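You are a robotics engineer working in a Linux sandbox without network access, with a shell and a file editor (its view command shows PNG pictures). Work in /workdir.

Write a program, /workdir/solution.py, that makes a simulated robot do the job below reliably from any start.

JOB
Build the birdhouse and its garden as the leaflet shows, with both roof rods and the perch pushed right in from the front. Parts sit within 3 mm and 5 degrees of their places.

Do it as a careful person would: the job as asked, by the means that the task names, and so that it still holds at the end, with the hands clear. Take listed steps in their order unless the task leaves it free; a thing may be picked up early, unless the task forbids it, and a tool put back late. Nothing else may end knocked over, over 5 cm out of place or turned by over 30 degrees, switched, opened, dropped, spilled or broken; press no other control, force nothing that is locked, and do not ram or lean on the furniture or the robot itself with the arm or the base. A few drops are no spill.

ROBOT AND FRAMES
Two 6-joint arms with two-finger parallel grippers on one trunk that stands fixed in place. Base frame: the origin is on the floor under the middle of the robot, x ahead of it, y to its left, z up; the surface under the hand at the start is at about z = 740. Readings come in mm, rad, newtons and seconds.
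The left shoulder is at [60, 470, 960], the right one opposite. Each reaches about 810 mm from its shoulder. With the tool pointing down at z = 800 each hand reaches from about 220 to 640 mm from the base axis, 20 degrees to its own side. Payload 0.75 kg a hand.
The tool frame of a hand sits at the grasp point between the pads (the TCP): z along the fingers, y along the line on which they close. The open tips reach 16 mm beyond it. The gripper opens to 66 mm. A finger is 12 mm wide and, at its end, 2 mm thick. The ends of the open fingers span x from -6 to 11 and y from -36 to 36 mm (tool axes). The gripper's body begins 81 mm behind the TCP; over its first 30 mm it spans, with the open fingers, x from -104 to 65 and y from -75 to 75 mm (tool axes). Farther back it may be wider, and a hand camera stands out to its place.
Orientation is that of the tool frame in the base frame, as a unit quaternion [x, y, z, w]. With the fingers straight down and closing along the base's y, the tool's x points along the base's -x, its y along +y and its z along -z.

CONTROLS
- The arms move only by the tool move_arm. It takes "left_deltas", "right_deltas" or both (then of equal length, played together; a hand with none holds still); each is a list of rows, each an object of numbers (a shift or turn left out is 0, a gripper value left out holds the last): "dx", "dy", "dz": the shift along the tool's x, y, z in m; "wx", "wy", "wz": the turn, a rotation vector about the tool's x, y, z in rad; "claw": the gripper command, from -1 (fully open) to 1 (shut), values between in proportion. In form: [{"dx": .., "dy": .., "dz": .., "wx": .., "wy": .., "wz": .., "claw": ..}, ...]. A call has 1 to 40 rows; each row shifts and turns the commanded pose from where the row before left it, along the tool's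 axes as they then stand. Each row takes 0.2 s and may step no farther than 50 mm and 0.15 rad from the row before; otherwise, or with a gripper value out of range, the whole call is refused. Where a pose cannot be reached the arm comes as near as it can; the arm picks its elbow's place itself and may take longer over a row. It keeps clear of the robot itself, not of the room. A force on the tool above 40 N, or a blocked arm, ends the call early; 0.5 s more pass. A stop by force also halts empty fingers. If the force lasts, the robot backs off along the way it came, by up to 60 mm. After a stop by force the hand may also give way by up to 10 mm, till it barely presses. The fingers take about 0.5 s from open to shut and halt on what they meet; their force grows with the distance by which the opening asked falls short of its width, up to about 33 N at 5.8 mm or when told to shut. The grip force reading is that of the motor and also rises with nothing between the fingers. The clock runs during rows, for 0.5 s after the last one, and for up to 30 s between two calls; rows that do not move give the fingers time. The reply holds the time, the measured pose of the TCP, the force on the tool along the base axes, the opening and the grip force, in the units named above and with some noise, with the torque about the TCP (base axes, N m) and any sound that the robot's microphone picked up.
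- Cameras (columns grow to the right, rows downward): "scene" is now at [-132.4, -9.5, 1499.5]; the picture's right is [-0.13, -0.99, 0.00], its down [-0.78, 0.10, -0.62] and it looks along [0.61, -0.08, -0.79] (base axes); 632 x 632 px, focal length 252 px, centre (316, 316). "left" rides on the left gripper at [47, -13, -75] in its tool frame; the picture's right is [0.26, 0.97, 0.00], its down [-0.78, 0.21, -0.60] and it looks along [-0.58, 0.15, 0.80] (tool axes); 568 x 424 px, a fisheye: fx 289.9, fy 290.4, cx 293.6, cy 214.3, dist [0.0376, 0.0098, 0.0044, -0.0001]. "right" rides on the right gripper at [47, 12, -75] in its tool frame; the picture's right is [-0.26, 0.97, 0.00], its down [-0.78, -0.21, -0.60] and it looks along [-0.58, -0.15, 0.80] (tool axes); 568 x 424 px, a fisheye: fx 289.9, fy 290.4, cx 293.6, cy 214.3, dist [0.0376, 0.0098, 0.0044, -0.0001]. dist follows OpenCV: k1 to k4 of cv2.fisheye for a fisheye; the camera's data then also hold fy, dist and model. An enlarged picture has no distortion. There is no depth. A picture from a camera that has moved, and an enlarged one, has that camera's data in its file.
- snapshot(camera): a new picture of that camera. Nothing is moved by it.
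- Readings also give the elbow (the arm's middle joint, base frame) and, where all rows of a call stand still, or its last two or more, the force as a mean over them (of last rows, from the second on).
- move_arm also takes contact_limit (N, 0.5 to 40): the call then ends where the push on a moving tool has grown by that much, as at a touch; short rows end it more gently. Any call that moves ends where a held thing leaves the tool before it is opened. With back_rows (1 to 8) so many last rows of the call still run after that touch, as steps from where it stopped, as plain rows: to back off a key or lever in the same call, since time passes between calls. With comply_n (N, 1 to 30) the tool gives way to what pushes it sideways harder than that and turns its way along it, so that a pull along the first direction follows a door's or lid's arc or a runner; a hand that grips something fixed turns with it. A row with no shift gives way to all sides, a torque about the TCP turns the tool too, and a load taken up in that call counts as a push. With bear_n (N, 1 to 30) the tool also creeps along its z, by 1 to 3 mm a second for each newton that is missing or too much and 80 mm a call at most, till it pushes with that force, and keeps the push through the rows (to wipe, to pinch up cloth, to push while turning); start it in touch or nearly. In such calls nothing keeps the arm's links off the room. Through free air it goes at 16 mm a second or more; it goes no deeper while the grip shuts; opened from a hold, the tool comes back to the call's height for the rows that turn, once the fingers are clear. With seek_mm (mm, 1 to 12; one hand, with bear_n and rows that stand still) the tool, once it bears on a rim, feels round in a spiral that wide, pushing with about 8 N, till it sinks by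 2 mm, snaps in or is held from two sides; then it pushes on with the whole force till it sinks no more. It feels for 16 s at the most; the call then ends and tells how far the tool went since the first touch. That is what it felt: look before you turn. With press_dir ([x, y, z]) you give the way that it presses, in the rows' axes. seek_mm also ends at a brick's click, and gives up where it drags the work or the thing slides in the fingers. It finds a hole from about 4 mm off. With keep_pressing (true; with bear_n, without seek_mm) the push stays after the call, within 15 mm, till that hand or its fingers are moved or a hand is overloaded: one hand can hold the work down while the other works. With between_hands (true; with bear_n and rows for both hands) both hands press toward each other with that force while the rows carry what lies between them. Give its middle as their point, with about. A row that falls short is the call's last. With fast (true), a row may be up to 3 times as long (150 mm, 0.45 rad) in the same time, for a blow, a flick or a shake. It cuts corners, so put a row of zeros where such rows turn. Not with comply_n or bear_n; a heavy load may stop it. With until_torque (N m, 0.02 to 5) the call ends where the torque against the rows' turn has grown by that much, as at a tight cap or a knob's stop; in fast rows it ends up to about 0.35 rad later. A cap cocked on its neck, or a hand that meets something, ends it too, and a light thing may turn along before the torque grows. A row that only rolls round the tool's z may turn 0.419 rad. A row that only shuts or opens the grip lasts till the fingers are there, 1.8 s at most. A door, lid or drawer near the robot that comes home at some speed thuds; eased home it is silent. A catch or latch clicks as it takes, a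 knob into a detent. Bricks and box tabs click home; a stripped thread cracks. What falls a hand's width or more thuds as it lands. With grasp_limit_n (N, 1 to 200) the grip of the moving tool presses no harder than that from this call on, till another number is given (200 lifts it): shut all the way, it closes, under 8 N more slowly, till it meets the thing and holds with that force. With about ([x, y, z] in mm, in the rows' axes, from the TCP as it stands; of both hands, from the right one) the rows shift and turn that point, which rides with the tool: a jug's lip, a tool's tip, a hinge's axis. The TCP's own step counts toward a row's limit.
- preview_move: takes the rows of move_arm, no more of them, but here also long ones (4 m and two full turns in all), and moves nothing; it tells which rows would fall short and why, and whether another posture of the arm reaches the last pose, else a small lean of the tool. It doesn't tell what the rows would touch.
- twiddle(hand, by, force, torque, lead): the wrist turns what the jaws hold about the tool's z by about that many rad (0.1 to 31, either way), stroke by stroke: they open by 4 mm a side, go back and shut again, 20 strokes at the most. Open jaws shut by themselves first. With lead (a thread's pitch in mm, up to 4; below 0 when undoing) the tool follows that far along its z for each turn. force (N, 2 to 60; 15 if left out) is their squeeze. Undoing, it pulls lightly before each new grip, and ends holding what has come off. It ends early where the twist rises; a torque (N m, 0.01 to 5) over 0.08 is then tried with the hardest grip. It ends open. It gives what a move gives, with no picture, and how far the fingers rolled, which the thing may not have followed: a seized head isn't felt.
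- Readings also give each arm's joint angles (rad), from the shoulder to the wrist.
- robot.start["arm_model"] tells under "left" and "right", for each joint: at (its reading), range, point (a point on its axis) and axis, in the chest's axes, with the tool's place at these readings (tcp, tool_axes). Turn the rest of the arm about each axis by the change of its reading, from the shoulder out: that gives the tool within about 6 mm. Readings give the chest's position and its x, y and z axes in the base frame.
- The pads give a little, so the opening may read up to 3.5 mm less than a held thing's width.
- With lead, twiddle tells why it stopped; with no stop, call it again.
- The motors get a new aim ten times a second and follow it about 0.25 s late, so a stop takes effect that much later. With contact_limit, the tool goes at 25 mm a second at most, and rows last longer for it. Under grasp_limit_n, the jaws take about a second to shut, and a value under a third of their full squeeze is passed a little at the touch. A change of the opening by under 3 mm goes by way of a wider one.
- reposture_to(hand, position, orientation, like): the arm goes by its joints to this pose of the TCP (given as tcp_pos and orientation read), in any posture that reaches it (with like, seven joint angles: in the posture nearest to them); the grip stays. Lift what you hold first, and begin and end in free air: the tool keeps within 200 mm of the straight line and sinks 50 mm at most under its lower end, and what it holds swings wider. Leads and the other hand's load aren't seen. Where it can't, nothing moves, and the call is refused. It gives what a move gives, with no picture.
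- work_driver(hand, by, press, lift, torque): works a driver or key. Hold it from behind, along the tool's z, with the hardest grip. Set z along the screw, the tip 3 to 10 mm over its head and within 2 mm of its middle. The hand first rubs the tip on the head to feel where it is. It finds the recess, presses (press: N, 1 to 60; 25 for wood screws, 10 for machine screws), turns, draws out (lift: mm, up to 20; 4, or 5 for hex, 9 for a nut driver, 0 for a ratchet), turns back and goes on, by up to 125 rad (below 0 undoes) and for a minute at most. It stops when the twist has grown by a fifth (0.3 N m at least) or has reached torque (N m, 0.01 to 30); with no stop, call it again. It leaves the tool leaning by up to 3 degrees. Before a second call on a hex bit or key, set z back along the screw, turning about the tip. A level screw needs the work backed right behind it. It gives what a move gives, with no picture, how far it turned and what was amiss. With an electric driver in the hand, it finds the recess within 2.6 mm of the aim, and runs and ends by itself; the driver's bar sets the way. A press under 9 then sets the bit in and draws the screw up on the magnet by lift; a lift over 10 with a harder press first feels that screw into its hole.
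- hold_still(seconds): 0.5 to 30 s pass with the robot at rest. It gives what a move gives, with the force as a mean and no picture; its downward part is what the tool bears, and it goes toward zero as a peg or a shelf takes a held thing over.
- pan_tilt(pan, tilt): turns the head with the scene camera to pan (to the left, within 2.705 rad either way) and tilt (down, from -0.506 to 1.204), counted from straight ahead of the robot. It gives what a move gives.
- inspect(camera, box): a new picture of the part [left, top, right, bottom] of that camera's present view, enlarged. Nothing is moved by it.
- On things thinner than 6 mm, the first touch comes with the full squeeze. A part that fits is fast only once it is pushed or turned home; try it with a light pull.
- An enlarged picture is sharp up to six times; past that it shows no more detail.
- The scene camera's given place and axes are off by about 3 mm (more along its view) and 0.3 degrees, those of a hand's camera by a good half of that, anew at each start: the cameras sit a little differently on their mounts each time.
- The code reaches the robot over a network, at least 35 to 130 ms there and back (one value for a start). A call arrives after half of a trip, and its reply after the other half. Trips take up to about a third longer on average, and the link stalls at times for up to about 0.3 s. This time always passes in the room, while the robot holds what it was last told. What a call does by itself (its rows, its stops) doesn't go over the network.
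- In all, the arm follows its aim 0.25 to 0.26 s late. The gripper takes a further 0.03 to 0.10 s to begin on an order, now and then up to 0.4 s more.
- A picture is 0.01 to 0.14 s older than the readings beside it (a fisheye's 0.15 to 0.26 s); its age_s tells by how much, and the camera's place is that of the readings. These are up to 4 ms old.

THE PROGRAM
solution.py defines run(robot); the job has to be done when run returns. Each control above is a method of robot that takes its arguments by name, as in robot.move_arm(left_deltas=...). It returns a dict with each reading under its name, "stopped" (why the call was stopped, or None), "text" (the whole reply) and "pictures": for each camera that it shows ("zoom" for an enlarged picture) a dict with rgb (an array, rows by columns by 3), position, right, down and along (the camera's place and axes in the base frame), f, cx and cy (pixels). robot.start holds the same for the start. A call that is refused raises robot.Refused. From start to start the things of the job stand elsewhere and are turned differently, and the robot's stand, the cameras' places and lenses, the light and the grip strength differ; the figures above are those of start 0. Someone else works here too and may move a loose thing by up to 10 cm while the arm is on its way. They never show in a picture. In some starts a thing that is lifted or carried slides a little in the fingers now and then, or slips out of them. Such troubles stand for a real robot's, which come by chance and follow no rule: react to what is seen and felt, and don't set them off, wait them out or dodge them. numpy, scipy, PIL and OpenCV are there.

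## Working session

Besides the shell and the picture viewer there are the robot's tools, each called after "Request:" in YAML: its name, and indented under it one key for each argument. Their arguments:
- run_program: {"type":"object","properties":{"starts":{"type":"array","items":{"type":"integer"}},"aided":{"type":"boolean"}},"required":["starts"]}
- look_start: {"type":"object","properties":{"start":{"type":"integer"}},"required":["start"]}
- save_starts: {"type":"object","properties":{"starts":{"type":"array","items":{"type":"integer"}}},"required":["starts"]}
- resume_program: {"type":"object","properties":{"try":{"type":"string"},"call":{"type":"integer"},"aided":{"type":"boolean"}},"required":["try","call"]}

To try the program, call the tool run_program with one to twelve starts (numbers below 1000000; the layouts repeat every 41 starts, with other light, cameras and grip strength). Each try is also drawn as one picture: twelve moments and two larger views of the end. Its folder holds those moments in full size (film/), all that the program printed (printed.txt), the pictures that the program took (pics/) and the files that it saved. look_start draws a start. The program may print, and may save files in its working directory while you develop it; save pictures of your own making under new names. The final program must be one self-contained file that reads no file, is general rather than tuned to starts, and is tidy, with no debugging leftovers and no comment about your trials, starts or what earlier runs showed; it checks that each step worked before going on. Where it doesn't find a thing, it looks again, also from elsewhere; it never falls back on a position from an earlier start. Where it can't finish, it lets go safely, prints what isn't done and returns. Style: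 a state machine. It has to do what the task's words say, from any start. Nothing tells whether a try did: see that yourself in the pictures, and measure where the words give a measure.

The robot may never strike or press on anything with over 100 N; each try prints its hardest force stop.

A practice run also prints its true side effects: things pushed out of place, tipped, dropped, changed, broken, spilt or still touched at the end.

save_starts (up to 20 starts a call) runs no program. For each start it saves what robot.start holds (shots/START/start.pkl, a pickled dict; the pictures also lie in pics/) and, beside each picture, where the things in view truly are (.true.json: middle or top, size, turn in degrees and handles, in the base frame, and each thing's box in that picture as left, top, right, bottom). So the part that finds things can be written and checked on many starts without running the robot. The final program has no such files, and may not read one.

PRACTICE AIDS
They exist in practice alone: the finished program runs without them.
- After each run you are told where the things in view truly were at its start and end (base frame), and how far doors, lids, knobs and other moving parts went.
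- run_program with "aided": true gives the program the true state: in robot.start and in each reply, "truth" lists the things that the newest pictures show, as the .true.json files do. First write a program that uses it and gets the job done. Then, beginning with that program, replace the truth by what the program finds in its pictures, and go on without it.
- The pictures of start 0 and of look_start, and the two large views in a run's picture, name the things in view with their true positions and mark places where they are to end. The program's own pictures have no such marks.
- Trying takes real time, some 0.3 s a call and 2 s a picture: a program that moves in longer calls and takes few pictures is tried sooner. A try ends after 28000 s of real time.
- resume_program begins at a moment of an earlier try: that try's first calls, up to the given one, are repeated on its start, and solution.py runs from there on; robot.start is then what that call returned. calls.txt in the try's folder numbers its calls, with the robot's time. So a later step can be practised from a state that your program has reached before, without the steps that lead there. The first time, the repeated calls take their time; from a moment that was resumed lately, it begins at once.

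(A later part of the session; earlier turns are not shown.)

```bash
cd /workdir && ls && wc src/*.py && cat build.py && cat src/a_geometry.py src/b_shapes.py
```

```text
build.py
exp
pics
runs
shots
solution.py
src
src_old
start0
tools
v
  134   564  4365 src/a_geometry.py
  310  1825 15133 src/b_shapes.py
   55   322  2725 src/c_world.py
  320  2248 18899 src/d_vision.py
  283  1832 15669 src/e_arm.py
  273  1830 14534 src/f_plan.py
  143   902  7711 src/g_eyes.py
   62   331  3079 src/h_hands.py
 1580  9854 82115 total
import glob,sys,re
def text(final=False):
    out=[]
    for f in sorted(glob.glob('/workdir/src/*.py')):
        out.append(open(f).read().strip('\n'))
    s='\n\n\n'.join(out)+'\n'
    if final: s='\n'.join(l for l in s.split('\n') if not l.rstrip().endswith('#DBG'))
    return s
HEAD="""import sys,signal,os,threading,faulthandler
def _stop(*a): raise SystemExit('watchdog')
try: signal.signal(signal.SIGALRM,_stop); signal.alarm(%d)
except ValueError: pass
faulthandler.dump_traceback_later(%d+20,exit=True,file=open('hang.txt','w'))
"""
if __name__=='__main__':
    mode=sys.argv[1] if len(sys.argv)>1 else 'lib'
    limit=int(sys.argv[2]) if len(sys.argv)>2 else 300
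    open('/workdir/tools/sol.py','w').write(text())
    head=HEAD%(limit,limit)+"sys.path.insert(0,'/workdir/tools')\n"
    if mode=='final': open('/workdir/solution.py','w').write(text(True))
    elif mode=='dev': open('/workdir/solution.py','w').write(head+"from sol import *\n")
    elif mode!='lib': open('/workdir/solution.py','w').write(head+open(mode).read())
"""Builds the birdhouse kit and its garden with two soft arms.

Every thing on the table has a model whose edges are fitted to the scene and
hand pictures. The same fits calibrate the arms while they work. A state
machine takes each part through finding, picking, inserting and checking.
Lengths are in mm, angles in rad, and poses are 4 x 4 matrices.
"""
import itertools

import cv2
import numpy as np
from scipy import ndimage
from scipy.spatial.transform import Rotation
from dbg import note, log  #DBG

DEG = np.pi / 180
X, Y, Z = np.eye(3)
TABLE_Z = 740.0


# ---------------------------------------------------------------- geometry

def pose(position=(0, 0, 0), rotation=np.eye(3)):
    position, rotation = np.asarray(position, float), np.asarray(rotation, float)
    result = np.zeros(np.broadcast_shapes(position.shape[:-1], rotation.shape[:-2]) + (4, 4))
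    result[..., :3, :3] = rotation
    result[..., :3, 3] = position
    result[..., 3, 3] = 1
    return result


def shift(x=0.0, y=0.0, z=0.0):
    return pose(np.stack(np.broadcast_arrays(x, y, z), -1))


def spin(vector):
    """Rotation matrices of rotation vectors."""
    vector = np.array(vector, float)
    return Rotation.from_rotvec(vector.reshape(-1, 3)).as_matrix().reshape(vector.shape + (3,))


def turn(axis, angle):
    """Turns about one unit axis."""
    cross, angle = np.cross(np.eye(3), axis), np.asarray(angle, float)[..., None, None]
    return pose(rotation=np.eye(3) + np.sin(angle) * cross + (1 - np.cos(angle)) * (cross @ cross))


def inverse(frame):
    back = np.swapaxes(frame[..., :3, :3], -1, -2)
    return pose(-(back @ frame[..., :3, 3:])[..., 0], back)


def nudge(step):
    """The pose of a six-vector: a shift, then a rotation vector."""
    step = np.asarray(step, float)
    return pose(step[..., :3], spin(step[..., 3:]))


def step_of(frame):
    """The six-vector of a pose."""
    vector = Rotation.from_matrix(frame[..., :3, :3].reshape(-1, 3, 3)).as_rotvec()
    return np.concatenate([frame[..., :3, 3], vector.reshape(frame.shape[:-2] + (3,))], -1)


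def carry(frame, points):
    """Points (n x 3) moved by one pose or by a stack of poses."""
    return np.asarray(points, float) @ np.swapaxes(frame[..., :3, :3], -1, -2) + frame[..., None, :3, 3]


def place_of(frame, point):
    return frame[..., :3, :3] @ np.asarray(point, float) + frame[..., :3, 3]


def norm(vector):
    return np.linalg.norm(vector, axis=-1)


def unit(vector):
    vector = np.asarray(vector, float)
    return vector / (norm(vector)[..., None] + 1e-12)


def axes(z, x):
    """The rotation with this z axis and with its x axis nearest to x."""
    z = unit(z)
    y = unit(np.cross(z, x))
    return np.stack(np.broadcast_arrays(np.cross(y, z), y, z), -1)


def about(point, frame):
    """The motion `frame` carried out about a point."""
    return pose(point) @ frame @ pose(-np.asarray(point, float))


def adjoint(frame):
    """Turns a small step in the frame's axes into one in its parent's axes."""
    rotation = frame[:3, :3]
    result = np.zeros((6, 6))
    result[:3, :3] = result[3:, 3:] = rotation
    result[:3, 3:] = np.cross(frame[:3, 3], rotation.T).T
    return result


def doubt(millimetres, degrees, pivot=(0, 0, 0)):
    """The covariance of a pose that may shift, and turn about a pivot, by so much."""
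    root = adjoint(pose(pivot)) * np.r_[np.ones(3) * millimetres, np.ones(3) * degrees * DEG]
    return root @ root.T


def flat_doubt(millimetres, degrees):
    return doubt((millimetres, millimetres, 0), (0, 0, degrees))


def root_of(covariance):
    """A thin matrix whose product with its transpose is the pose covariance."""
    scale = np.array([1, 1, 1, 100, 100, 100.0])
    values, vectors = np.linalg.eigh(covariance * np.outer(scale, scale))
    keep = values > 1e-6
    return vectors[:, keep] * np.sqrt(values[keep]) / scale[:, None]


def between(start, end, millimetres, radians):
    """Poses on the straight way from start (left out) to end, in steps no longer than given."""
    step = step_of(inverse(start) @ end)
    count = int(max(norm(step[:3]) / millimetres, norm(step[3:]) / radians)) + 1
    return start @ nudge(np.outer(np.arange(1, count + 1) / count, step))


def heading(frame):
    return np.arctan2(frame[..., 1, 0], frame[..., 0, 0])


def wrap(angle):
    return (angle + np.pi) % (2 * np.pi) - np.pi
# ---------------------------------------------------------------- shapes

(NOTHING, ROBOT, CLOTH, LAWN, BURNT, BIRCH, OAK, TEAL, RED, WHITE,
 YELLOW, BLUE, PINK, LEAF, PRINT) = range(15)
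UPRIGHT = pose(rotation=np.c_[X, Z, -Y])


def rectangle(x, y, width, height):
    return np.array([(-1, -1), (1, -1), (1, 1), (-1, 1)]) * (width / 2, height / 2) + (x, y)


def circle(x, y, radius, corners=16):
    angles = np.arange(corners) * 2 * np.pi / corners
    return np.c_[np.cos(angles), np.sin(angles)] * radius / np.cos(np.pi / corners) ** 0.6 + (x, y)


def diamond(x, y, width, height):
    return np.array([(1, 0), (0, 1), (-1, 0), (0, -1)]) * (width / 2, height / 2) + (x, y)


def mirrored(half):
    """A whole outline from its right half, given from the bottom up."""
    half = np.array(half, float)
    return np.vstack([half, half[::-1] * (-1, 1)])


class Solid:
    """An anticlockwise outline with holes, drawn out along its frame's z, maybe to another outline."""

    FINE = 5

    def __init__(self, outline, low, high, face, rim=None, holes=(), frame=np.eye(4), top=None):
        outline = np.array(outline, float)
        top = outline if top is None else np.array(top, float)
        holes = [np.array(hole, float)[::-1] for hole in holes]
        self.loops = [[outline] + holes, [top] + holes]
        self.levels = (low, high)
        self.face, self.rim, self.frame = face, face if rim is None else rim, frame

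    def rings(self):
        """Each loop's lower and upper corners in the shape's frame."""
        for pair in zip(*self.loops):
            yield [carry(self.frame, np.c_[loop, np.full(len(loop), z)]) for loop, z in zip(pair, self.levels)]

    def distance(self, points):
        """Signed distance, with the wider of the two outlines for both."""
        local = carry(inverse(self.frame), points)
        loops = max(self.loops, key=lambda loops: np.ptp(loops[0], axis=0).prod())
        low, high = loops[0].min(0) - 2, loops[0].max(0) + 2
        fine = self.FINE if np.max(high - low) < 150 else 2
        inside = np.zeros(((high - low) * fine + 2).astype(int)[::-1], np.uint8)
        cv2.fillPoly(inside, [np.round((loop - low) * fine).astype(np.int32) for loop in loops], 1)
        field = (cv2.distanceTransform(1 - inside, cv2.DIST_L2, 5) - cv2.distanceTransform(inside, cv2.DIST_L2, 5))
        near = np.clip(local[:, :2], low, high)
        cell = np.round((near - low) * fine).astype(int)
        across = field[cell[:, 1], cell[:, 0]] / fine + norm(local[:, :2] - near)
        along = np.maximum(self.levels[0] - local[:, 2], local[:, 2] - self.levels[1])
        return np.where((across > 0) & (along > 0), np.hypot(across, along), np.maximum(across, along))


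def block(x, y, z, colour, **more):
    """A box from three (low, high) ranges."""
    return Solid(rectangle(np.mean(x), np.mean(y), np.ptp(x), np.ptp(y)), *z, colour, **more)


def turned(profile, frame=np.eye(4)):
    """Solids of revolution from rows of (low z, its radius, high z, its radius, colour)."""
    return [Solid(circle(0, 0, r0), z0, z1, colour, frame=frame, top=circle(0, 0, r1))
            for z0, r0, z1, r1, colour in profile]


def board(outline, colour, holes=()):
    """An upright 6 mm board with burnt edges."""
    return Solid(outline, -3, 3, colour, BURNT, holes, UPRIGHT)


def tab(x, width):
    return [Solid(rectangle(x, 0, width, 6), -7, 0, BIRCH),
            Solid(rectangle(x, 0, width - 2, 4), -8.5, -7, BIRCH, top=rectangle(x, 0, width, 6))]


def within(loops, points):
    """Which points of the plane lie inside the outline and outside its holes."""
    a = np.vstack(loops)
    b = np.vstack([np.roll(loop, -1, 0) for loop in loops])
    x, y = points[:, :1], points[:, 1:2]
    slope = (b[:, 0] - a[:, 0]) / (b[:, 1] - a[:, 1] + 1e-12)
    return (((a[:, 1] > y) != (b[:, 1] > y)) & (x < a[:, 0] + (y - a[:, 1]) * slope)).sum(1) % 2 == 1


class Shape:
    """A rigid set of solids with what seeing and planning need of it."""

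    def __init__(self, solids, spacing=2.5):
        self.solids = solids
        quads, colours, edges = [], [], []
        for solid in solids:
            up = solid.frame[:3, 2]
            for low, high in solid.rings():
                low_next, high_next = np.roll(low, -1, 0), np.roll(high, -1, 0)
                out = unit(np.cross(high_next - low, high - low_next))
                quads += list(np.stack([low, low_next, high_next, high], 1))
                colours += [solid.rim] * len(low)
                for i in range(len(low)):
                    edges += [(low[i], low_next[i], out[i], -up, solid.rim != solid.face),
                              (high[i], high_next[i], out[i], up, solid.rim != solid.face),
                              (low[i], high[i], out[i], out[i - 1], False)]
        self.quads, self.quad_colours = np.array(quads), np.array(colours)
        self.quad_normals = unit(np.cross(self.quads[:, 2] - self.quads[:, 0], self.quads[:, 3] - self.quads[:, 1]))
        self.low, self.high = self.quads.min((0, 1)), self.quads.max((0, 1))
        self.middle, self.radius = (self.low + self.high) / 2, norm(self.high - self.low) / 2
        self.corners = np.array(list(itertools.product(*zip(self.low, self.high))))
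        start, end, first, second, contrast = (np.array(column) for column in zip(*edges))
        counts = np.maximum(np.round(norm(end - start) / spacing), 1).astype(int)
        which = np.repeat(np.arange(len(counts)), counts)
        share = np.concatenate([(np.arange(count) + 0.5) / count for count in counts])
        self.edge_points = start[which] + share[:, None] * (end - start)[which]
        self.edge_steps = ((end - start) / counts[:, None])[which]
        self.edge_normals = np.stack([first, second], 1)[which]
        self.edge_contrast = contrast[which]
        self.field = self.patches = None

    def outline_points(self, spacing):
        """Points on the edges, about so far apart."""
        cells = np.floor(self.edge_points / spacing + 0.001)
        order = np.argsort(-norm((self.edge_points - self.middle) / (self.high - self.low)))
        return self.edge_points[order[np.unique(cells[order], axis=0, return_index=True)[1]]]

    def skin(self):
        """Evenly spread points of the surface: places, normals, colours and the area of each."""
        if self.patches is None:
            extent = self.high - self.low
            pitch = np.sqrt((extent * np.roll(extent, 1)).sum() / 260)
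            found = []
            for axis, sign in itertools.product(range(3), (-1, 1)):
                area = np.prod(extent) / extent[axis]
                count = int(area / pitch ** 2) + 1
                share = np.insert(np.c_[(np.arange(count) + 0.5) / count, (np.arange(count) * 0.618034 + 0.3) % 1],
                                  axis, 0.5, axis=1)
                eye = self.middle + sign * 20000 * np.eye(3)[axis]
                rays = unit(self.low + share * extent - eye)
                depth, colour = self.cast(eye, rays)
                hit = np.isfinite(depth)
                found.append((eye + rays[hit] * depth[hit, None], -rays[hit], colour[hit],
                              np.full(hit.sum(), area / count)))
            self.patches = [np.concatenate(column) for column in zip(*found)]
        return self.patches

    def cast(self, eye, rays):
        """Distance and colour of the first surface along each ray from one eye."""
        depth, colour = np.full(len(rays), np.inf), np.full(len(rays), NOTHING)
        first, second = (self.low - eye) / (rays + 1e-12), (self.high - eye) / (rays + 1e-12)
        near = np.nonzero(np.maximum(np.minimum(first, second).max(1), 0) <= np.maximum(first, second).min(1))[0]
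        if not len(near):
            return depth, colour
        rays = rays[near]
        facing = ((self.quads[:, 0] - eye) * self.quad_normals).sum(1) < 0
        quads, normals = self.quads[facing] - eye, self.quad_normals[facing]
        sides = np.cross(quads, np.roll(quads, -1, 1))
        quad, ray = np.nonzero((sides.reshape(-1, 3) @ rays.T <= 0).reshape(len(quads), 4, len(rays)).all(1))
        hits = [(ray, (quads[quad, 0] * normals[quad]).sum(1) / ((rays[ray] * normals[quad]).sum(1) - 1e-12),
                 self.quad_colours[facing][quad])]
        for solid in self.solids:
            start = (eye - solid.frame[:3, 3]) @ solid.frame[:3, :3]
            if not solid.levels[0] <= start[2] <= solid.levels[1]:
                side = int(start[2] > solid.levels[1])
                ways = rays @ solid.frame[:3, :3]
                reach = (solid.levels[side] - start[2]) / (ways[:, 2] + 1e-12)
                spots = start[:2] + ways[:, :2] * reach[:, None]
                outline = solid.loops[side][0]
                ray = np.nonzero((reach > 0) & (spots > outline.min(0)).all(1) & (spots < outline.max(0)).all(1))[0]
                if len(ray):
                    ray = ray[within(solid.loops[side], spots[ray])]
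                    hits.append((ray, reach[ray], np.full(len(ray), solid.face)))
        ray, reach, paint = (np.concatenate(column) for column in zip(*hits))
        order = np.argsort(-reach)
        order = order[reach[order] > 0]
        depth[near[ray[order]]], colour[near[ray[order]]] = reach[order], paint[order]
        return depth, colour

    def distance(self, points):
        """Signed distance of points; only roughly where it is over 12 mm."""
        if self.field is None:
            pitch = max(1.0, self.radius / 60)
            grid = np.meshgrid(*[np.arange(a - 14, b + 14 + pitch, pitch) for a, b in zip(self.low, self.high)],
                               indexing="ij")
            nodes = np.stack(grid, -1).reshape(-1, 3)
            values = np.min([solid.distance(nodes) for solid in self.solids], 0)
            self.field = (pitch, values.reshape(grid[0].shape).astype(np.float32))
        pitch, values = self.field
        result = norm(np.maximum(np.abs(points - self.middle) - (self.high - self.low) / 2, 0))
        near = result < 12
        result[near] = ndimage.map_coordinates(values, ((points[near] - self.low + 14) / pitch).T, order=1)
        return result


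class Body:
    """A rigid thing: its pose within its parent and the covariance of that pose."""

    def __init__(self, name, shape=None, parent=None, local=None):
        self.name, self.shape, self.parent, self.local = name, shape, parent, local
        self.covariance = np.zeros((6, 6))
        self.seen = self.match = 0.0

    @property
    def pose(self):
        return self.local if self.parent is None else self.parent.pose @ self.local

    @property
    def known(self):
        return all(link.local is not None for link in self.chain())

    @property
    def middle(self):
        return place_of(self.pose, self.shape.middle)

    def chain(self):
        return [self] + ([] if self.parent is None else self.parent.chain())

    def put(self, frame):
        self.local = frame if self.parent is None else inverse(self.parent.pose) @ frame

    def attach(self, parent):
        frame, self.parent = self.pose, parent
        self.put(frame)


# ---------------------------------------------------------------- the kit

PITCH = 40 * DEG
APEX = 92 + 55 * np.tan(PITCH)
FRONT_Y, BACK_Y, HOUSE_Y = -17.0, 77.0, 30.0
FLOOR_THICKNESS = 18.0
EYE_HEIGHT = 9.7


def slope(side):
    """The frame at the foot of a gable's lug: z out of the roof, y to the back."""
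    return shift(z=APEX) @ turn(Y, side * PITCH) @ shift(x=side * 47)


def gable_shape(entrance):
    holes = [circle(0, 80, 16, 28), circle(0, 44, 4.15)] if entrance else []
    solids = [board(mirrored([(55, 0), (55, 92), (4.2, 134.6), (3.3, 120)]), BIRCH, holes)]
    for side in (-1, 1):
        solids += tab(28 * side, 22)
        solids.append(Solid(rectangle(0, 8, 20, 16), -3, 3, BIRCH, holes=[circle(0, EYE_HEIGHT, 3.55)],
                            frame=slope(side) @ UPRIGHT))
        solids.append(Solid(circle(0, EYE_HEIGHT, 4, 6), -2.98, 2.98, BURNT, holes=[circle(0, EYE_HEIGHT, 3.5)],
                            frame=slope(side) @ UPRIGHT))
        solids.append(Solid(rectangle(0, 0, 20, 6), 16, 20, BIRCH, frame=slope(side), top=rectangle(0, 0, 14, 3)))
    if entrance:
        solids.append(Solid(mirrored([(14, 32), (24, 60), (24, 94), (12, 106)]), 3, 9, YELLOW, BURNT, holes, UPRIGHT))
    return Shape(solids)


def fence_shape():
    half = [(30, 0), (30, 30), (24, 38), (18, 30), (18, 26), (14, 26), (14, 30), (8, 38), (2, 30), (2, 26)]
    return Shape([board(mirrored(half), WHITE, [rectangle(x, 14, 4, 12) for x in (-16, 0, 16)])] + tab(0, 30), 2)


def floor_shape():
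    holes = []
    for side in (-1, 1):
        holes += [rectangle(28 * side, FRONT_Y, 22.3, 6.3), rectangle(28 * side, BACK_Y, 22.3, 6.3),
                  rectangle(52 * side, HOUSE_Y, 6.3, 44.3), rectangle(48 * side, -93, 30.3, 6.3),
                  circle(60 * side, -58, 4.15)]
    return Shape([Solid(rectangle(0, 0, 170, 210), -9, 0, LAWN, BURNT, holes),
                  Solid(rectangle(0, 0, 170, 210), -FLOOR_THICKNESS, -9, BURNT)], 3.5)


def rest_shape():
    solids = [block((-65, 65), (-60, 60), (0, 10), OAK)]
    for x, y, gap in [(x, y, 3.5) for x in (-45, 0) for y in (-42, 50)] + [(45, -16, 7), (45, 8, 7)]:
        fork = mirrored([(15, 10), (15, 28), (gap, 28), (gap, 25.4 - gap)])
        solids.append(Solid(fork, -4, 4, OAK, frame=shift(x, y) @ UPRIGHT))
    return Shape(solids, 4)


def holder_shape(depth, width, height):
    return Shape([block((-depth / 2, depth / 2), (-width / 2, width / 2), (0, height), OAK)], 5)


def tulip_shape(colour):
    return Shape(turned([(-8, 3, -6.7, 4, BIRCH), (-6.7, 4, 0, 4, BIRCH), (0, 7.8, 6.3, 4, LEAF), (6.3, 4, 24, 4, LEAF),
                         (24, 6, 31, 11, colour), (31, 11, 43, 11, colour), (43, 11, 46, 8, colour)]), 1.5)


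LYING = turn(X, -np.pi / 2)
SHAPES = {
    "floor": floor_shape(),
    "plain gable": gable_shape(False),
    "entrance gable": gable_shape(True),
    "wall": Shape([board(rectangle(0, 45.5, 87, 91), TEAL, [diamond(0, 60, 22, 28)])] + tab(0, 44)),
    "ridge": Shape([board(mirrored([(42.8, 0), (43.7, 12.3), (50.3, 12.3), (51.2, 0), (65, 0), (65, 42), (55, 52)]),
                          WHITE, [diamond(x, 42, 10.5, 12) for x in (-26, 0, 26)])]),
    "roof": Shape([board(rectangle(0, 0, 130, 84), RED, [rectangle(x, 0, 6.6, 20.8) for x in (-47, 47)])]),
    "rod": Shape(turned([(-20, 5.6, -18.5, 7, YELLOW), (-18.5, 7, 0, 7, YELLOW),
                         (0, 3, 126.5, 3, OAK), (126.5, 3, 128, 2, OAK)], LYING), 2),
    "perch": Shape(turned([(-40, 5.1, -38.5, 6.5, BLUE), (-38.5, 6.5, 0, 6.5, BLUE),
                           (0, 4, 14.5, 4, OAK), (14.5, 4, 16, 3, OAK)], LYING), 1.5),
    "fence": fence_shape(),
    "pink tulip": tulip_shape(PINK),
    "yellow tulip": tulip_shape(YELLOW),
    "wall holder": holder_shape(150, 210, 15),
    "roof holder": holder_shape(160, 160, 19),
    "garden holder": holder_shape(60, 200, 15),
    "rod rest": rest_shape(),
    "leaflet": Shape([block((0, 4), (-210, 210), (0, 297), PRINT, frame=turn(Y, 28 * DEG))], 10),
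}
```

```bash
cd /workdir && cat src/c_world.py src/d_vision.py
```

```text
# Each holder's load: name, shape and place in the holder.
STOCK = {
    "wall holder": [("plain gable", "plain gable", shift(0, 81, 15)), ("entrance gable", "entrance gable", shift(0, 27, 15)),
                    ("second wall", "wall", shift(0, -27, 15)), ("first wall", "wall", shift(0, -81, 15))],
    "roof holder": [("ridge", "ridge", shift(0, 54, 5)), ("first roof panel", "roof", shift(0, 0, 47)),
                    ("second roof panel", "roof", shift(0, -54, 47))],
    "rod rest": [("first rod", "rod", shift(-45, -50, 25)), ("second rod", "rod", shift(0, -50, 25)),
                 ("perch", "perch", None)],
    "garden holder": [("first fence", "fence", shift(0, -75, 15)), ("second fence", "fence", shift(0, -25, 15)),
                      ("pink tulip", "pink tulip", None), ("yellow tulip", "yellow tulip", None)],
}
WORK_LOW, WORK_HIGH = np.array([170, -540]), np.array([820, 600])


class World:
    """All bodies, as far as their places are known."""

    def __init__(self):
        self.things = {name: Body(name, SHAPES[name]) for name in ["floor", *STOCK, "leaflet"]}
        for holder, load in STOCK.items():
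            for name, shape, place in load:
                self.things[name] = Body(name, SHAPES[shape], None if place is None else self[holder], place)
        self.links = []
        self.near_edge, self.far_edge = WORK_LOW[0], WORK_HIGH[0]

    def __getitem__(self, name):
        return self.things[name]

    def known(self):
        return [thing for thing in self.things.values() if thing.known]

    def group(self, body):
        """The things that move with a body."""
        return [thing for thing in self.things.values() if body in thing.chain()]

    def cast(self, eye, rays, without=()):
        """Distance and colour of what each ray meets first."""
        with np.errstate(divide="ignore"):
            depth = np.where(rays[:, 2] < -0.01, (TABLE_Z - eye[2]) / rays[:, 2], 1e5)
        spots = eye[:2] + rays[:, :2] * depth[:, None]
        colour = np.where(((spots > WORK_LOW) & (spots < WORK_HIGH)).all(1), CLOTH, NOTHING)
        for body in self.known() + self.links:
            if body in without:
                continue
            frame = body.pose
            way = place_of(frame, body.shape.middle) - eye
            clear = way @ way - body.shape.radius ** 2
            near = np.nonzero(rays @ way > (np.sqrt(clear) if clear > 0 else -np.inf))[0]
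            if len(near):
                reach, paint = body.shape.cast((eye - frame[:3, 3]) @ frame[:3, :3], rays[near] @ frame[:3, :3])
                first = reach < depth[near]
                depth[near[first]], colour[near[first]] = reach[first], paint[first]
        return depth, colour
# ---------------------------------------------------------------- seeing

# Each paint in good light, and how much darker and brighter it may look.
PAINTS = {ROBOT: ((58, 59, 59), 0.1, 1.7), CLOTH: ((180, 174, 208), 0.4, 1.5), LAWN: ((144, 203, 126), 0.3, 1.45),
          BURNT: ((95, 69, 53), 0.1, 1.35), BIRCH: ((215, 195, 142), 0.35, 1.45), OAK: ((190, 155, 108), 0.45, 1.45),
          TEAL: ((66, 190, 195), 0.25, 1.45), RED: ((185, 65, 66), 0.35, 1.55), WHITE: ((235, 237, 227), 0.4, 1.3),
          YELLOW: ((250, 218, 56), 0.35, 1.35), BLUE: ((61, 115, 207), 0.3, 1.5), PINK: ((245, 160, 192), 0.4, 1.35),
          LEAF: ((58, 150, 84), 0.25, 1.4), PRINT: ((240, 245, 237), 0.55, 1.3)}


def colour_table():
    """How well each colour, at 64 levels a channel, passes for each paint: 0 to 1."""
    def chroma(rgb):
        level = np.log(rgb + 20.0)
        return level - level.mean(-1, keepdims=True), level.mean(-1)

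    tint, light = chroma(np.indices((64, 64, 64), np.float32).reshape(3, -1).T * 4 + 2)
    table = np.zeros((len(tint), len(PAINTS) + 1), np.float32)
    for paint, (rgb, darkest, brightest) in PAINTS.items():
        for gain in np.geomspace(darkest, brightest, 12):
            own_tint, own_light = chroma(np.minimum(np.array(rgb) * gain, 255))
            error, depth = tint - own_tint, norm(own_tint)
            along = error @ unit(own_tint)
            misfit = (((error ** 2).sum(1) - along ** 2) / (0.045 + 0.13 * depth) ** 2
                      + (along / (0.045 + 0.27 * depth)) ** 2 + ((light - own_light) / 0.15) ** 2)
            table[:, paint] = np.maximum(table[:, paint], (1 + misfit / 5) ** -3)
    return np.minimum(1.4 * table / (table.max(1, keepdims=True) + 0.03), 1)


COLOUR_TABLE = colour_table()


def picture_pose(picture):
    rotation = Rotation.from_matrix(np.c_[picture["right"], picture["down"], picture["along"]])
    return pose(picture["position"], rotation.as_matrix())


class Camera(Body):
    """A camera with its lens and its colour cast."""

    def __init__(self, name, picture, parent, local):
        super().__init__(name, None, parent, local)
        self.lens = picture
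        self.size = np.array(picture["rgb"].shape[1::-1])
        self.balance = np.ones(3, np.float32)
        self.find_balance(picture)

    def find_balance(self, picture):
        """Sets the gains that give the tablecloth its own colour."""
        table = np.array([(x, y, TABLE_Z) for x in range(280, 640, 8) for y in range(-420, 480, 8)])
        spots = self.pixels(carry(inverse(picture_pose(picture)), table)).astype(int)
        spots = spots[((spots >= 0) & (spots < self.size)).all(1)]
        rgb = cv2.blur(picture["rgb"], (3, 3))[spots[:, 1], spots[:, 0]] + 1.0
        ratio = rgb / PAINTS[CLOTH][0]
        ratio /= ratio.mean(1, keepdims=True)
        cloth = (np.abs(ratio - 1).max(1) < 0.16) & (rgb.min(1) > 100) & (rgb.max(1) < 252)
        if cloth.sum() > 100:
            self.balance = (1 / np.median(ratio[cloth], 0)).astype(np.float32)

    def pixels(self, points):
        """Where points of the camera's frame lie in its plain picture."""
        lens = self.lens
        if "dist" in lens:
            off = norm(points[..., :2]) + 1e-9
            angle = np.minimum(np.arctan2(off, points[..., 2]), 1.5)
            flat = points[..., :2] * (angle * np.polyval([*lens["dist"][::-1], 1], angle ** 2) / off)[..., None]
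        else:
            flat = points[..., :2] / np.maximum(points[..., 2:], 1)
        return flat * (lens["f"], lens.get("fy", lens["f"])) + (lens["cx"], lens["cy"])

    def box(self, points, margin):
        """The square of the plain picture around these points, with a margin in mm."""
        local = carry(inverse(self.pose), points)
        spots, rim = self.pixels(local), (margin * self.lens["f"] / norm(local))[:, None]
        low, high = np.clip((spots - rim).min(0), 0, self.size), np.clip((spots + rim).max(0), 0, self.size)
        half = np.clip(np.max(high - low), self.size[0] / 7, self.size[1]) / 2
        middle = np.clip((low + high) / 2, half, self.size - half)
        return [float(value) for value in (*(middle - half), *(middle + half))]


class View:
    """An enlarged picture, which has no distortion, and the camera that took it."""

    def __init__(self, picture, camera):
        self.camera, self.focal = camera, picture["f"]
        self.centre = np.array([picture["cx"], picture["cy"]]) - 0.5
        self.size = np.array(picture["rgb"].shape[1::-1])
        self.rgb = cv2.GaussianBlur(picture["rgb"].astype(np.float32), (0, 0), 0.8)
        self.raw = picture["rgb"]  #DBG
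        balanced = np.where(self.rgb > 251, 255, np.minimum(self.rgb * camera.balance, 255))
        self.codes = (balanced / 4).astype(np.int32) @ np.array([4096, 64, 1], np.int32)

    def pixels(self, local):
        return local[..., :2] / np.maximum(local[..., 2:], 1) * self.focal + self.centre

    def inside(self, pixels, margin=0):
        return ((pixels >= margin) & (pixels <= self.size - 1 - margin)).all(-1)

    def rays(self, pixels):
        return unit(np.c_[(pixels - self.centre) / self.focal, np.ones(len(pixels))] @ self.camera.pose[:3, :3].T)

    def likeness(self, pixels, paints):
        """How well the picture passes for these paints at these pixels."""
        cells = np.clip(np.rint(pixels), 0, self.size - 1).astype(int)
        return COLOUR_TABLE[self.codes[cells[..., 1], cells[..., 0]], paints]

    def colours(self, pixels):
        return cv2.remap(self.rgb, pixels.astype(np.float32), None, cv2.INTER_LINEAR, borderMode=cv2.BORDER_REPLICATE)


class Edges:
    """The points on things' edges that a view should show, with the paints on their two sides."""

    def __init__(self, world, view, things):
        self.view = view
        to_camera = inverse(view.camera.pose)
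        found = []
        for index, thing in enumerate(things):
            shape, frame = thing.shape, to_camera @ thing.pose
            points = carry(frame, shape.edge_points)
            facing = (shape.edge_normals * (points @ frame[:3, :3])[:, None]).sum(2) < 0
            sharp = shape.edge_contrast | (shape.edge_normals.prod(1).sum(1) < 0.8)
            keep = ((facing[:, 0] != facing[:, 1]) | (facing[:, 0] & sharp)) & (points[:, 2] > 25)
            keep &= view.inside(view.pixels(points), 5)
            points, steps = points[keep], shape.edge_steps[keep] @ frame[:3, :3].T
            along = view.pixels(points + steps / 2) - view.pixels(points - steps / 2)
            keep = np.diff(np.floor(np.cumsum(np.minimum(norm(along) / 5, 1))), prepend=0) > 0
            found.append((points[keep], unit(along[keep])[:, ::-1] * (1, -1), np.full(keep.sum(), index)))
        points, normals, owners = (np.concatenate(column) for column in zip(*found))
        pixels, distance = view.pixels(points), norm(points)
        probes = pixels[:, None] + normals[:, None] * np.array([-3, -0.05, 0.05, 3])[:, None]
        depth, paint = (values.reshape(-1, 4) for values in
                        world.cast(view.camera.pose[:3, 3], view.rays(probes.reshape(-1, 2))))
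        keep = (np.abs(depth[:, 1:3].min(1) - distance) < 1) & (paint[:, 0] == paint[:, 1]) & (paint[:, 2] == paint[:, 3])
        keep &= (paint[:, 1] != paint[:, 2]) | (np.abs(depth[:, 1] - depth[:, 2]) > 4)
        self.points, self.pixels, self.normals = points[keep], pixels[keep], normals[keep]
        self.owners, self.paints = owners[keep], paint[keep, 1:3]
        self.tolerance = np.hypot(0.55, 0.13 * view.focal / self.points[:, 2])

    def slopes(self, body, things):
        """Pixels that each point moves across its edge for a small step of the body."""
        sign = np.array([body in thing.chain() for thing in things], int) - (body in self.view.camera.chain())
        depth = self.points[:, 2:]
        push = np.c_[self.normals, -(self.normals * self.points[:, :2] / depth).sum(1)] * self.view.focal / depth
        step = adjoint(inverse(self.view.camera.pose) @ body.pose)
        return sign[self.owners, None] * np.c_[push, np.cross(self.points, push)] @ step

    def candidates(self, reach, most=5):
        """Offsets and merits of the likeliest edges in the picture across each point."""
        if not len(reach):
            return np.zeros((0, most)), np.zeros((0, most))
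        view, limit = self.view, int(reach.max()) + 3
        offsets = np.arange(-limit, limit + 1)
        line = self.pixels[:, None] + self.normals[:, None] * offsets[:, None]
        aside = (self.normals[:, ::-1] * (1, -1))[:, None]
        before, on, after = view.colours(line - aside), view.colours(line), view.colours(line + aside)
        mean = (before + on + after) / 3
        rise = norm(mean[:, 2:] - mean[:, :-2])
        low, top, high = rise[:, :-2], rise[:, 1:-1], rise[:, 2:]
        row, column = np.nonzero((top > low) & (top >= high) & (top > 4) & (np.abs(offsets[2:-2]) <= reach[:, None]))
        low, top, high = low[row, column], top[row, column], high[row, column]
        offset = offsets[column + 2] + (low - high) / (low - 2 * top + high) / 2
        contrast = (top / (mean[row, column + 2].mean(1) + 50)) ** 2
        askew = norm(after[row, column + 2] - before[row, column + 2]) / top
        merit = contrast / (contrast + 0.006) * np.exp(-(askew / 0.5) ** 2)
        for side, sign in enumerate((-1, 1)):
            spot = self.pixels[row] + self.normals[row] * (offset + 2.4 * sign)[:, None]
            own, other = self.paints[row, side], self.paints[row, 1 - side]
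            unlike = (1 - view.likeness(spot, other)) * np.where(own == NOTHING, 1, 0.35)
            merit *= 0.15 + 0.85 * np.maximum(view.likeness(spot, own), unlike)
        merits, places = np.zeros((2, len(reach), len(offsets)))
        merits[row, column], places[row, column] = merit, offset
        best = np.argsort(-merits, 1)[:, :most]
        return np.take_along_axis(places, best, 1), np.take_along_axis(merits, best, 1)


RANDOM = np.random.default_rng(0)
POINT_WEIGHT, CLUTTER = 0.15, 0.06


def climb(slopes, places, merits, widths, states):
    """Robust least squares from several states at once, for each set of tolerances in turn."""
    for width in widths:
        gaps = places - (states @ slopes.T)[..., None]
        pull = merits * np.exp(-0.5 * (gaps / width[:, None]) ** 2)
        support = pull.sum(2)
        scores = POINT_WEIGHT * np.log1p(support / CLUTTER).sum(1) - (states ** 2).sum(1) / 2
        scale = POINT_WEIGHT / (support + CLUTTER) / width ** 2
        information = (slopes.T * (scale * support)[:, None]) @ slopes + np.eye(slopes.shape[1])
        force = (scale * (pull * gaps).sum(2)) @ slopes - states
        states = states + np.linalg.solve(information, force[..., None])[..., 0]
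    best = np.argmax(scores)
    return states[best], information[best], support[best]


def fit(world, views, things, doubts):
    """Moves the bodies in `doubts`, each within its covariance, till the things' edges match the views.

    The bodies are settled in the order given. Each gets its new covariance; each thing gets the
    number of its edge points that should show (seen) and the share of them that do (match).
    """
    note("fit", world, views, things, doubts)  #DBG
    roots = {body: root_of(covariance) for body, covariance in doubts.items()}
    origins = {body: body.local for body in doubts}
    ends = np.cumsum([root.shape[1] for root in roots.values()])
    blocks = [slice(end - root.shape[1], end) for end, root in zip(ends, roots.values())]
    state, spread = np.zeros(ends[-1]), np.eye(ends[-1])
    for attempt in range(5):
        edges = [Edges(world, view, things) for view in views]
        slopes = [np.hstack([edge.slopes(body, things) @ root for body, root in roots.items()]) for edge in edges]
        places, merits = (np.vstack(column) for column in zip(*[
            edge.candidates(np.minimum(3 * norm(slope @ spread) + 7, 70)) for edge, slope in zip(edges, slopes)]))
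        slopes, tolerance = np.vstack(slopes), np.concatenate([edge.tolerance for edge in edges])
        places += (slopes @ state)[:, None]
        before = state.copy()
        for block in [block for block in blocks if attempt == 0 and slopes[:, block].any()]:
            own, later = norm(slopes[:, block]), norm(slopes[:, block.stop:])
            states = np.tile(state[:block.stop], (14 if own.max(initial=0) > 2.5 else 1, 1))
            states[1:, block] = RANDOM.normal(size=states[1:, block].shape)
            widths = [np.sqrt(tolerance ** 2 + later ** 2 + (share * own) ** 2) for share in 0.7 ** np.arange(1, 12)]
            state[:block.stop] = climb(slopes[:, :block.stop], places, merits, widths, states)[0]
        widths = [tolerance * factor for factor in (3, 2.3, 1.7, 1.3, 1, 1, 1)]
        state, information, support = climb(slopes, places, merits, widths, state[None])
        spread = np.linalg.cholesky(np.linalg.inv(information))
        for (body, root), block in zip(roots.items(), blocks):
            body.local = origins[body] @ nudge(root @ state[block])
            body.covariance = root @ spread[block] @ (root @ spread[block]).T
        if np.abs(slopes @ (state - before) / tolerance).max(initial=0) < 3:
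            break
    owners = np.concatenate([edge.owners for edge in edges])
    worth = np.concatenate([np.where(edge.paints[:, 0] == edge.paints[:, 1], 0.3, 1) for edge in edges])
    for index, thing in enumerate(things):
        own = owners == index
        thing.seen = worth[own].sum()
        thing.match = (worth * np.minimum(support / 0.3, 1))[own].sum() / max(thing.seen, 1)
    note("fitted", world, views, things, doubts, edges, support, state, blocks)  #DBG


class Search:
    """Scores poses of a body by the colours that one view shows where the things' surfaces would lie."""

    CELL = 3

    def __init__(self, world, view, body, things):
        self.world, self.view, self.body, self.things = world, view, body, things
        self.eye = view.camera.pose[:3, 3]
        self.cells = np.stack(np.meshgrid(*[np.arange(0, n + self.CELL, self.CELL) for n in view.size]), -1)
        depth, paint = world.cast(self.eye, view.rays(self.cells.reshape(-1, 2)), things)
        self.depth, self.paint = depth.reshape(self.cells.shape[:2]), paint.reshape(self.cells.shape[:2])
        self.explained = np.full(self.depth.shape, 0.4)
        for paint in np.unique(self.paint):
            area = ndimage.binary_dilation(self.paint == paint)
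            likeness = 0.8 if paint == PRINT else view.likeness(self.cells, paint)
            self.explained = np.maximum(self.explained, area * likeness)

    def surface(self, count):
        """So many points of the things' surfaces, as in Shape.skin, in the body's frame."""
        found = []
        for thing in self.things:
            frame = inverse(self.body.pose) @ thing.pose
            points, normals, paints, areas = thing.shape.skin()
            found.append((carry(frame, points), normals @ frame[:3, :3].T, paints, areas))
        columns = [np.concatenate(column) for column in zip(*found)]
        keep = RANDOM.permutation(len(columns[0]))[:count]
        return [column[keep] for column in columns]

    def scores(self, poses, surface):
        """For each pose the matching area that it adds to the picture, and the area that it shows."""
        view = self.view
        points, normals, paints, areas = surface
        if self.body in view.camera.chain():
            poses = self.body.pose @ inverse(poses) @ self.body.pose
        frames = inverse(view.camera.pose) @ poses
        local = carry(frames, points)
        pixels, distance = view.pixels(local), norm(local)
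        column, row = np.moveaxis(np.rint(np.clip(pixels, 0, view.size - 1) / self.CELL).astype(int), -1, 0)
        facing = np.maximum(-(normals @ np.swapaxes(frames[:, :3, :3], 1, 2) * local).sum(2), 0) / distance
        shown = areas * facing * view.inside(pixels) * (distance < self.depth[row, column] + 8) * (local[..., 2] > 20)
        return (shown * (view.likeness(pixels, paints) - self.explained[row, column])).sum(1), shown.sum(1)

    def unhidden(self, frame, surface):
        """The part of the surface that the things do not hide from each other at this pose."""
        if self.body not in self.view.camera.chain():
            self.body.put(frame)
        way = carry(self.body.pose, surface[0]) - self.eye
        others = [body for body in self.world.known() + self.world.links if body not in self.things]
        keep = self.world.cast(self.eye, unit(way), others)[0] > norm(way) - 3
        return [column[keep] for column in surface]

    def best(self, poses, covariance, leads=4):
        """Improves the best of the poses by random steps; gives them with their scores, best first."""
        surface, root = self.surface(400), root_of(covariance)
        scores = np.concatenate([self.scores(part, surface)[0] for part in np.array_split(poses, len(poses) // 500 + 1)])
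        surface, results = self.surface(1500), []
        for _ in range(leads):
            frame = poses[np.argmax(scores)]
            steps = step_of(inverse(frame) @ poses)
            scores[(norm(steps[:, :3]) < 25) & (norm(steps[:, 3:]) < 0.5)] = -np.inf
            for share in 0.72 ** np.arange(8):
                trials = frame @ nudge(np.vstack([np.zeros(6), RANDOM.normal(size=(70, root.shape[1])) @ root.T * share]))
                gains, shown = self.scores(trials, self.unhidden(frame, surface))
                frame = trials[np.argmax(gains)]
            results.append((gains.max(), gains.max() / (0.6 * shown[np.argmax(gains)] + 1), frame))
        return sorted(results, key=lambda result: -result[0])

    def guesses(self, stances, count=2500):
        """Poses, turned at random from the stances, that put a painted point on a pixel of its colour."""
        points, _, paints, _ = self.surface(1500)
        bright = [paint for paint in np.unique(paints) if paint not in (BURNT, OAK, LEAF)] or [OAK]
        spots = self.eye + self.view.rays(self.cells.reshape(-1, 2)) * self.depth.reshape(-1, 1)
        near = ((spots[:, :2] > WORK_LOW) & (spots[:, :2] < WORK_HIGH + (150, 0))).all(1)
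        found = []
        for paint in bright:
            gain = np.maximum(self.view.likeness(self.cells, paint) - self.explained, 0).ravel() ** 3 * near + 1e-9
            number = count // len(bright)
            rays = self.view.rays(self.cells.reshape(-1, 2)[RANDOM.choice(len(gain), number, p=gain / gain.sum())])
            poses = turn(Z, RANDOM.uniform(-np.pi, np.pi, number)) @ RANDOM.choice(stances, number)
            marks = (poses[:, :3, :3] @ RANDOM.choice(points[paints == paint], number)[..., None])[..., 0] + poses[:, :3, 3]
            found.append(pose(self.eye + rays * ((marks[:, 2] - self.eye[2]) / rays[:, 2])[:, None] - marks) @ poses)
        return np.concatenate(found)
```

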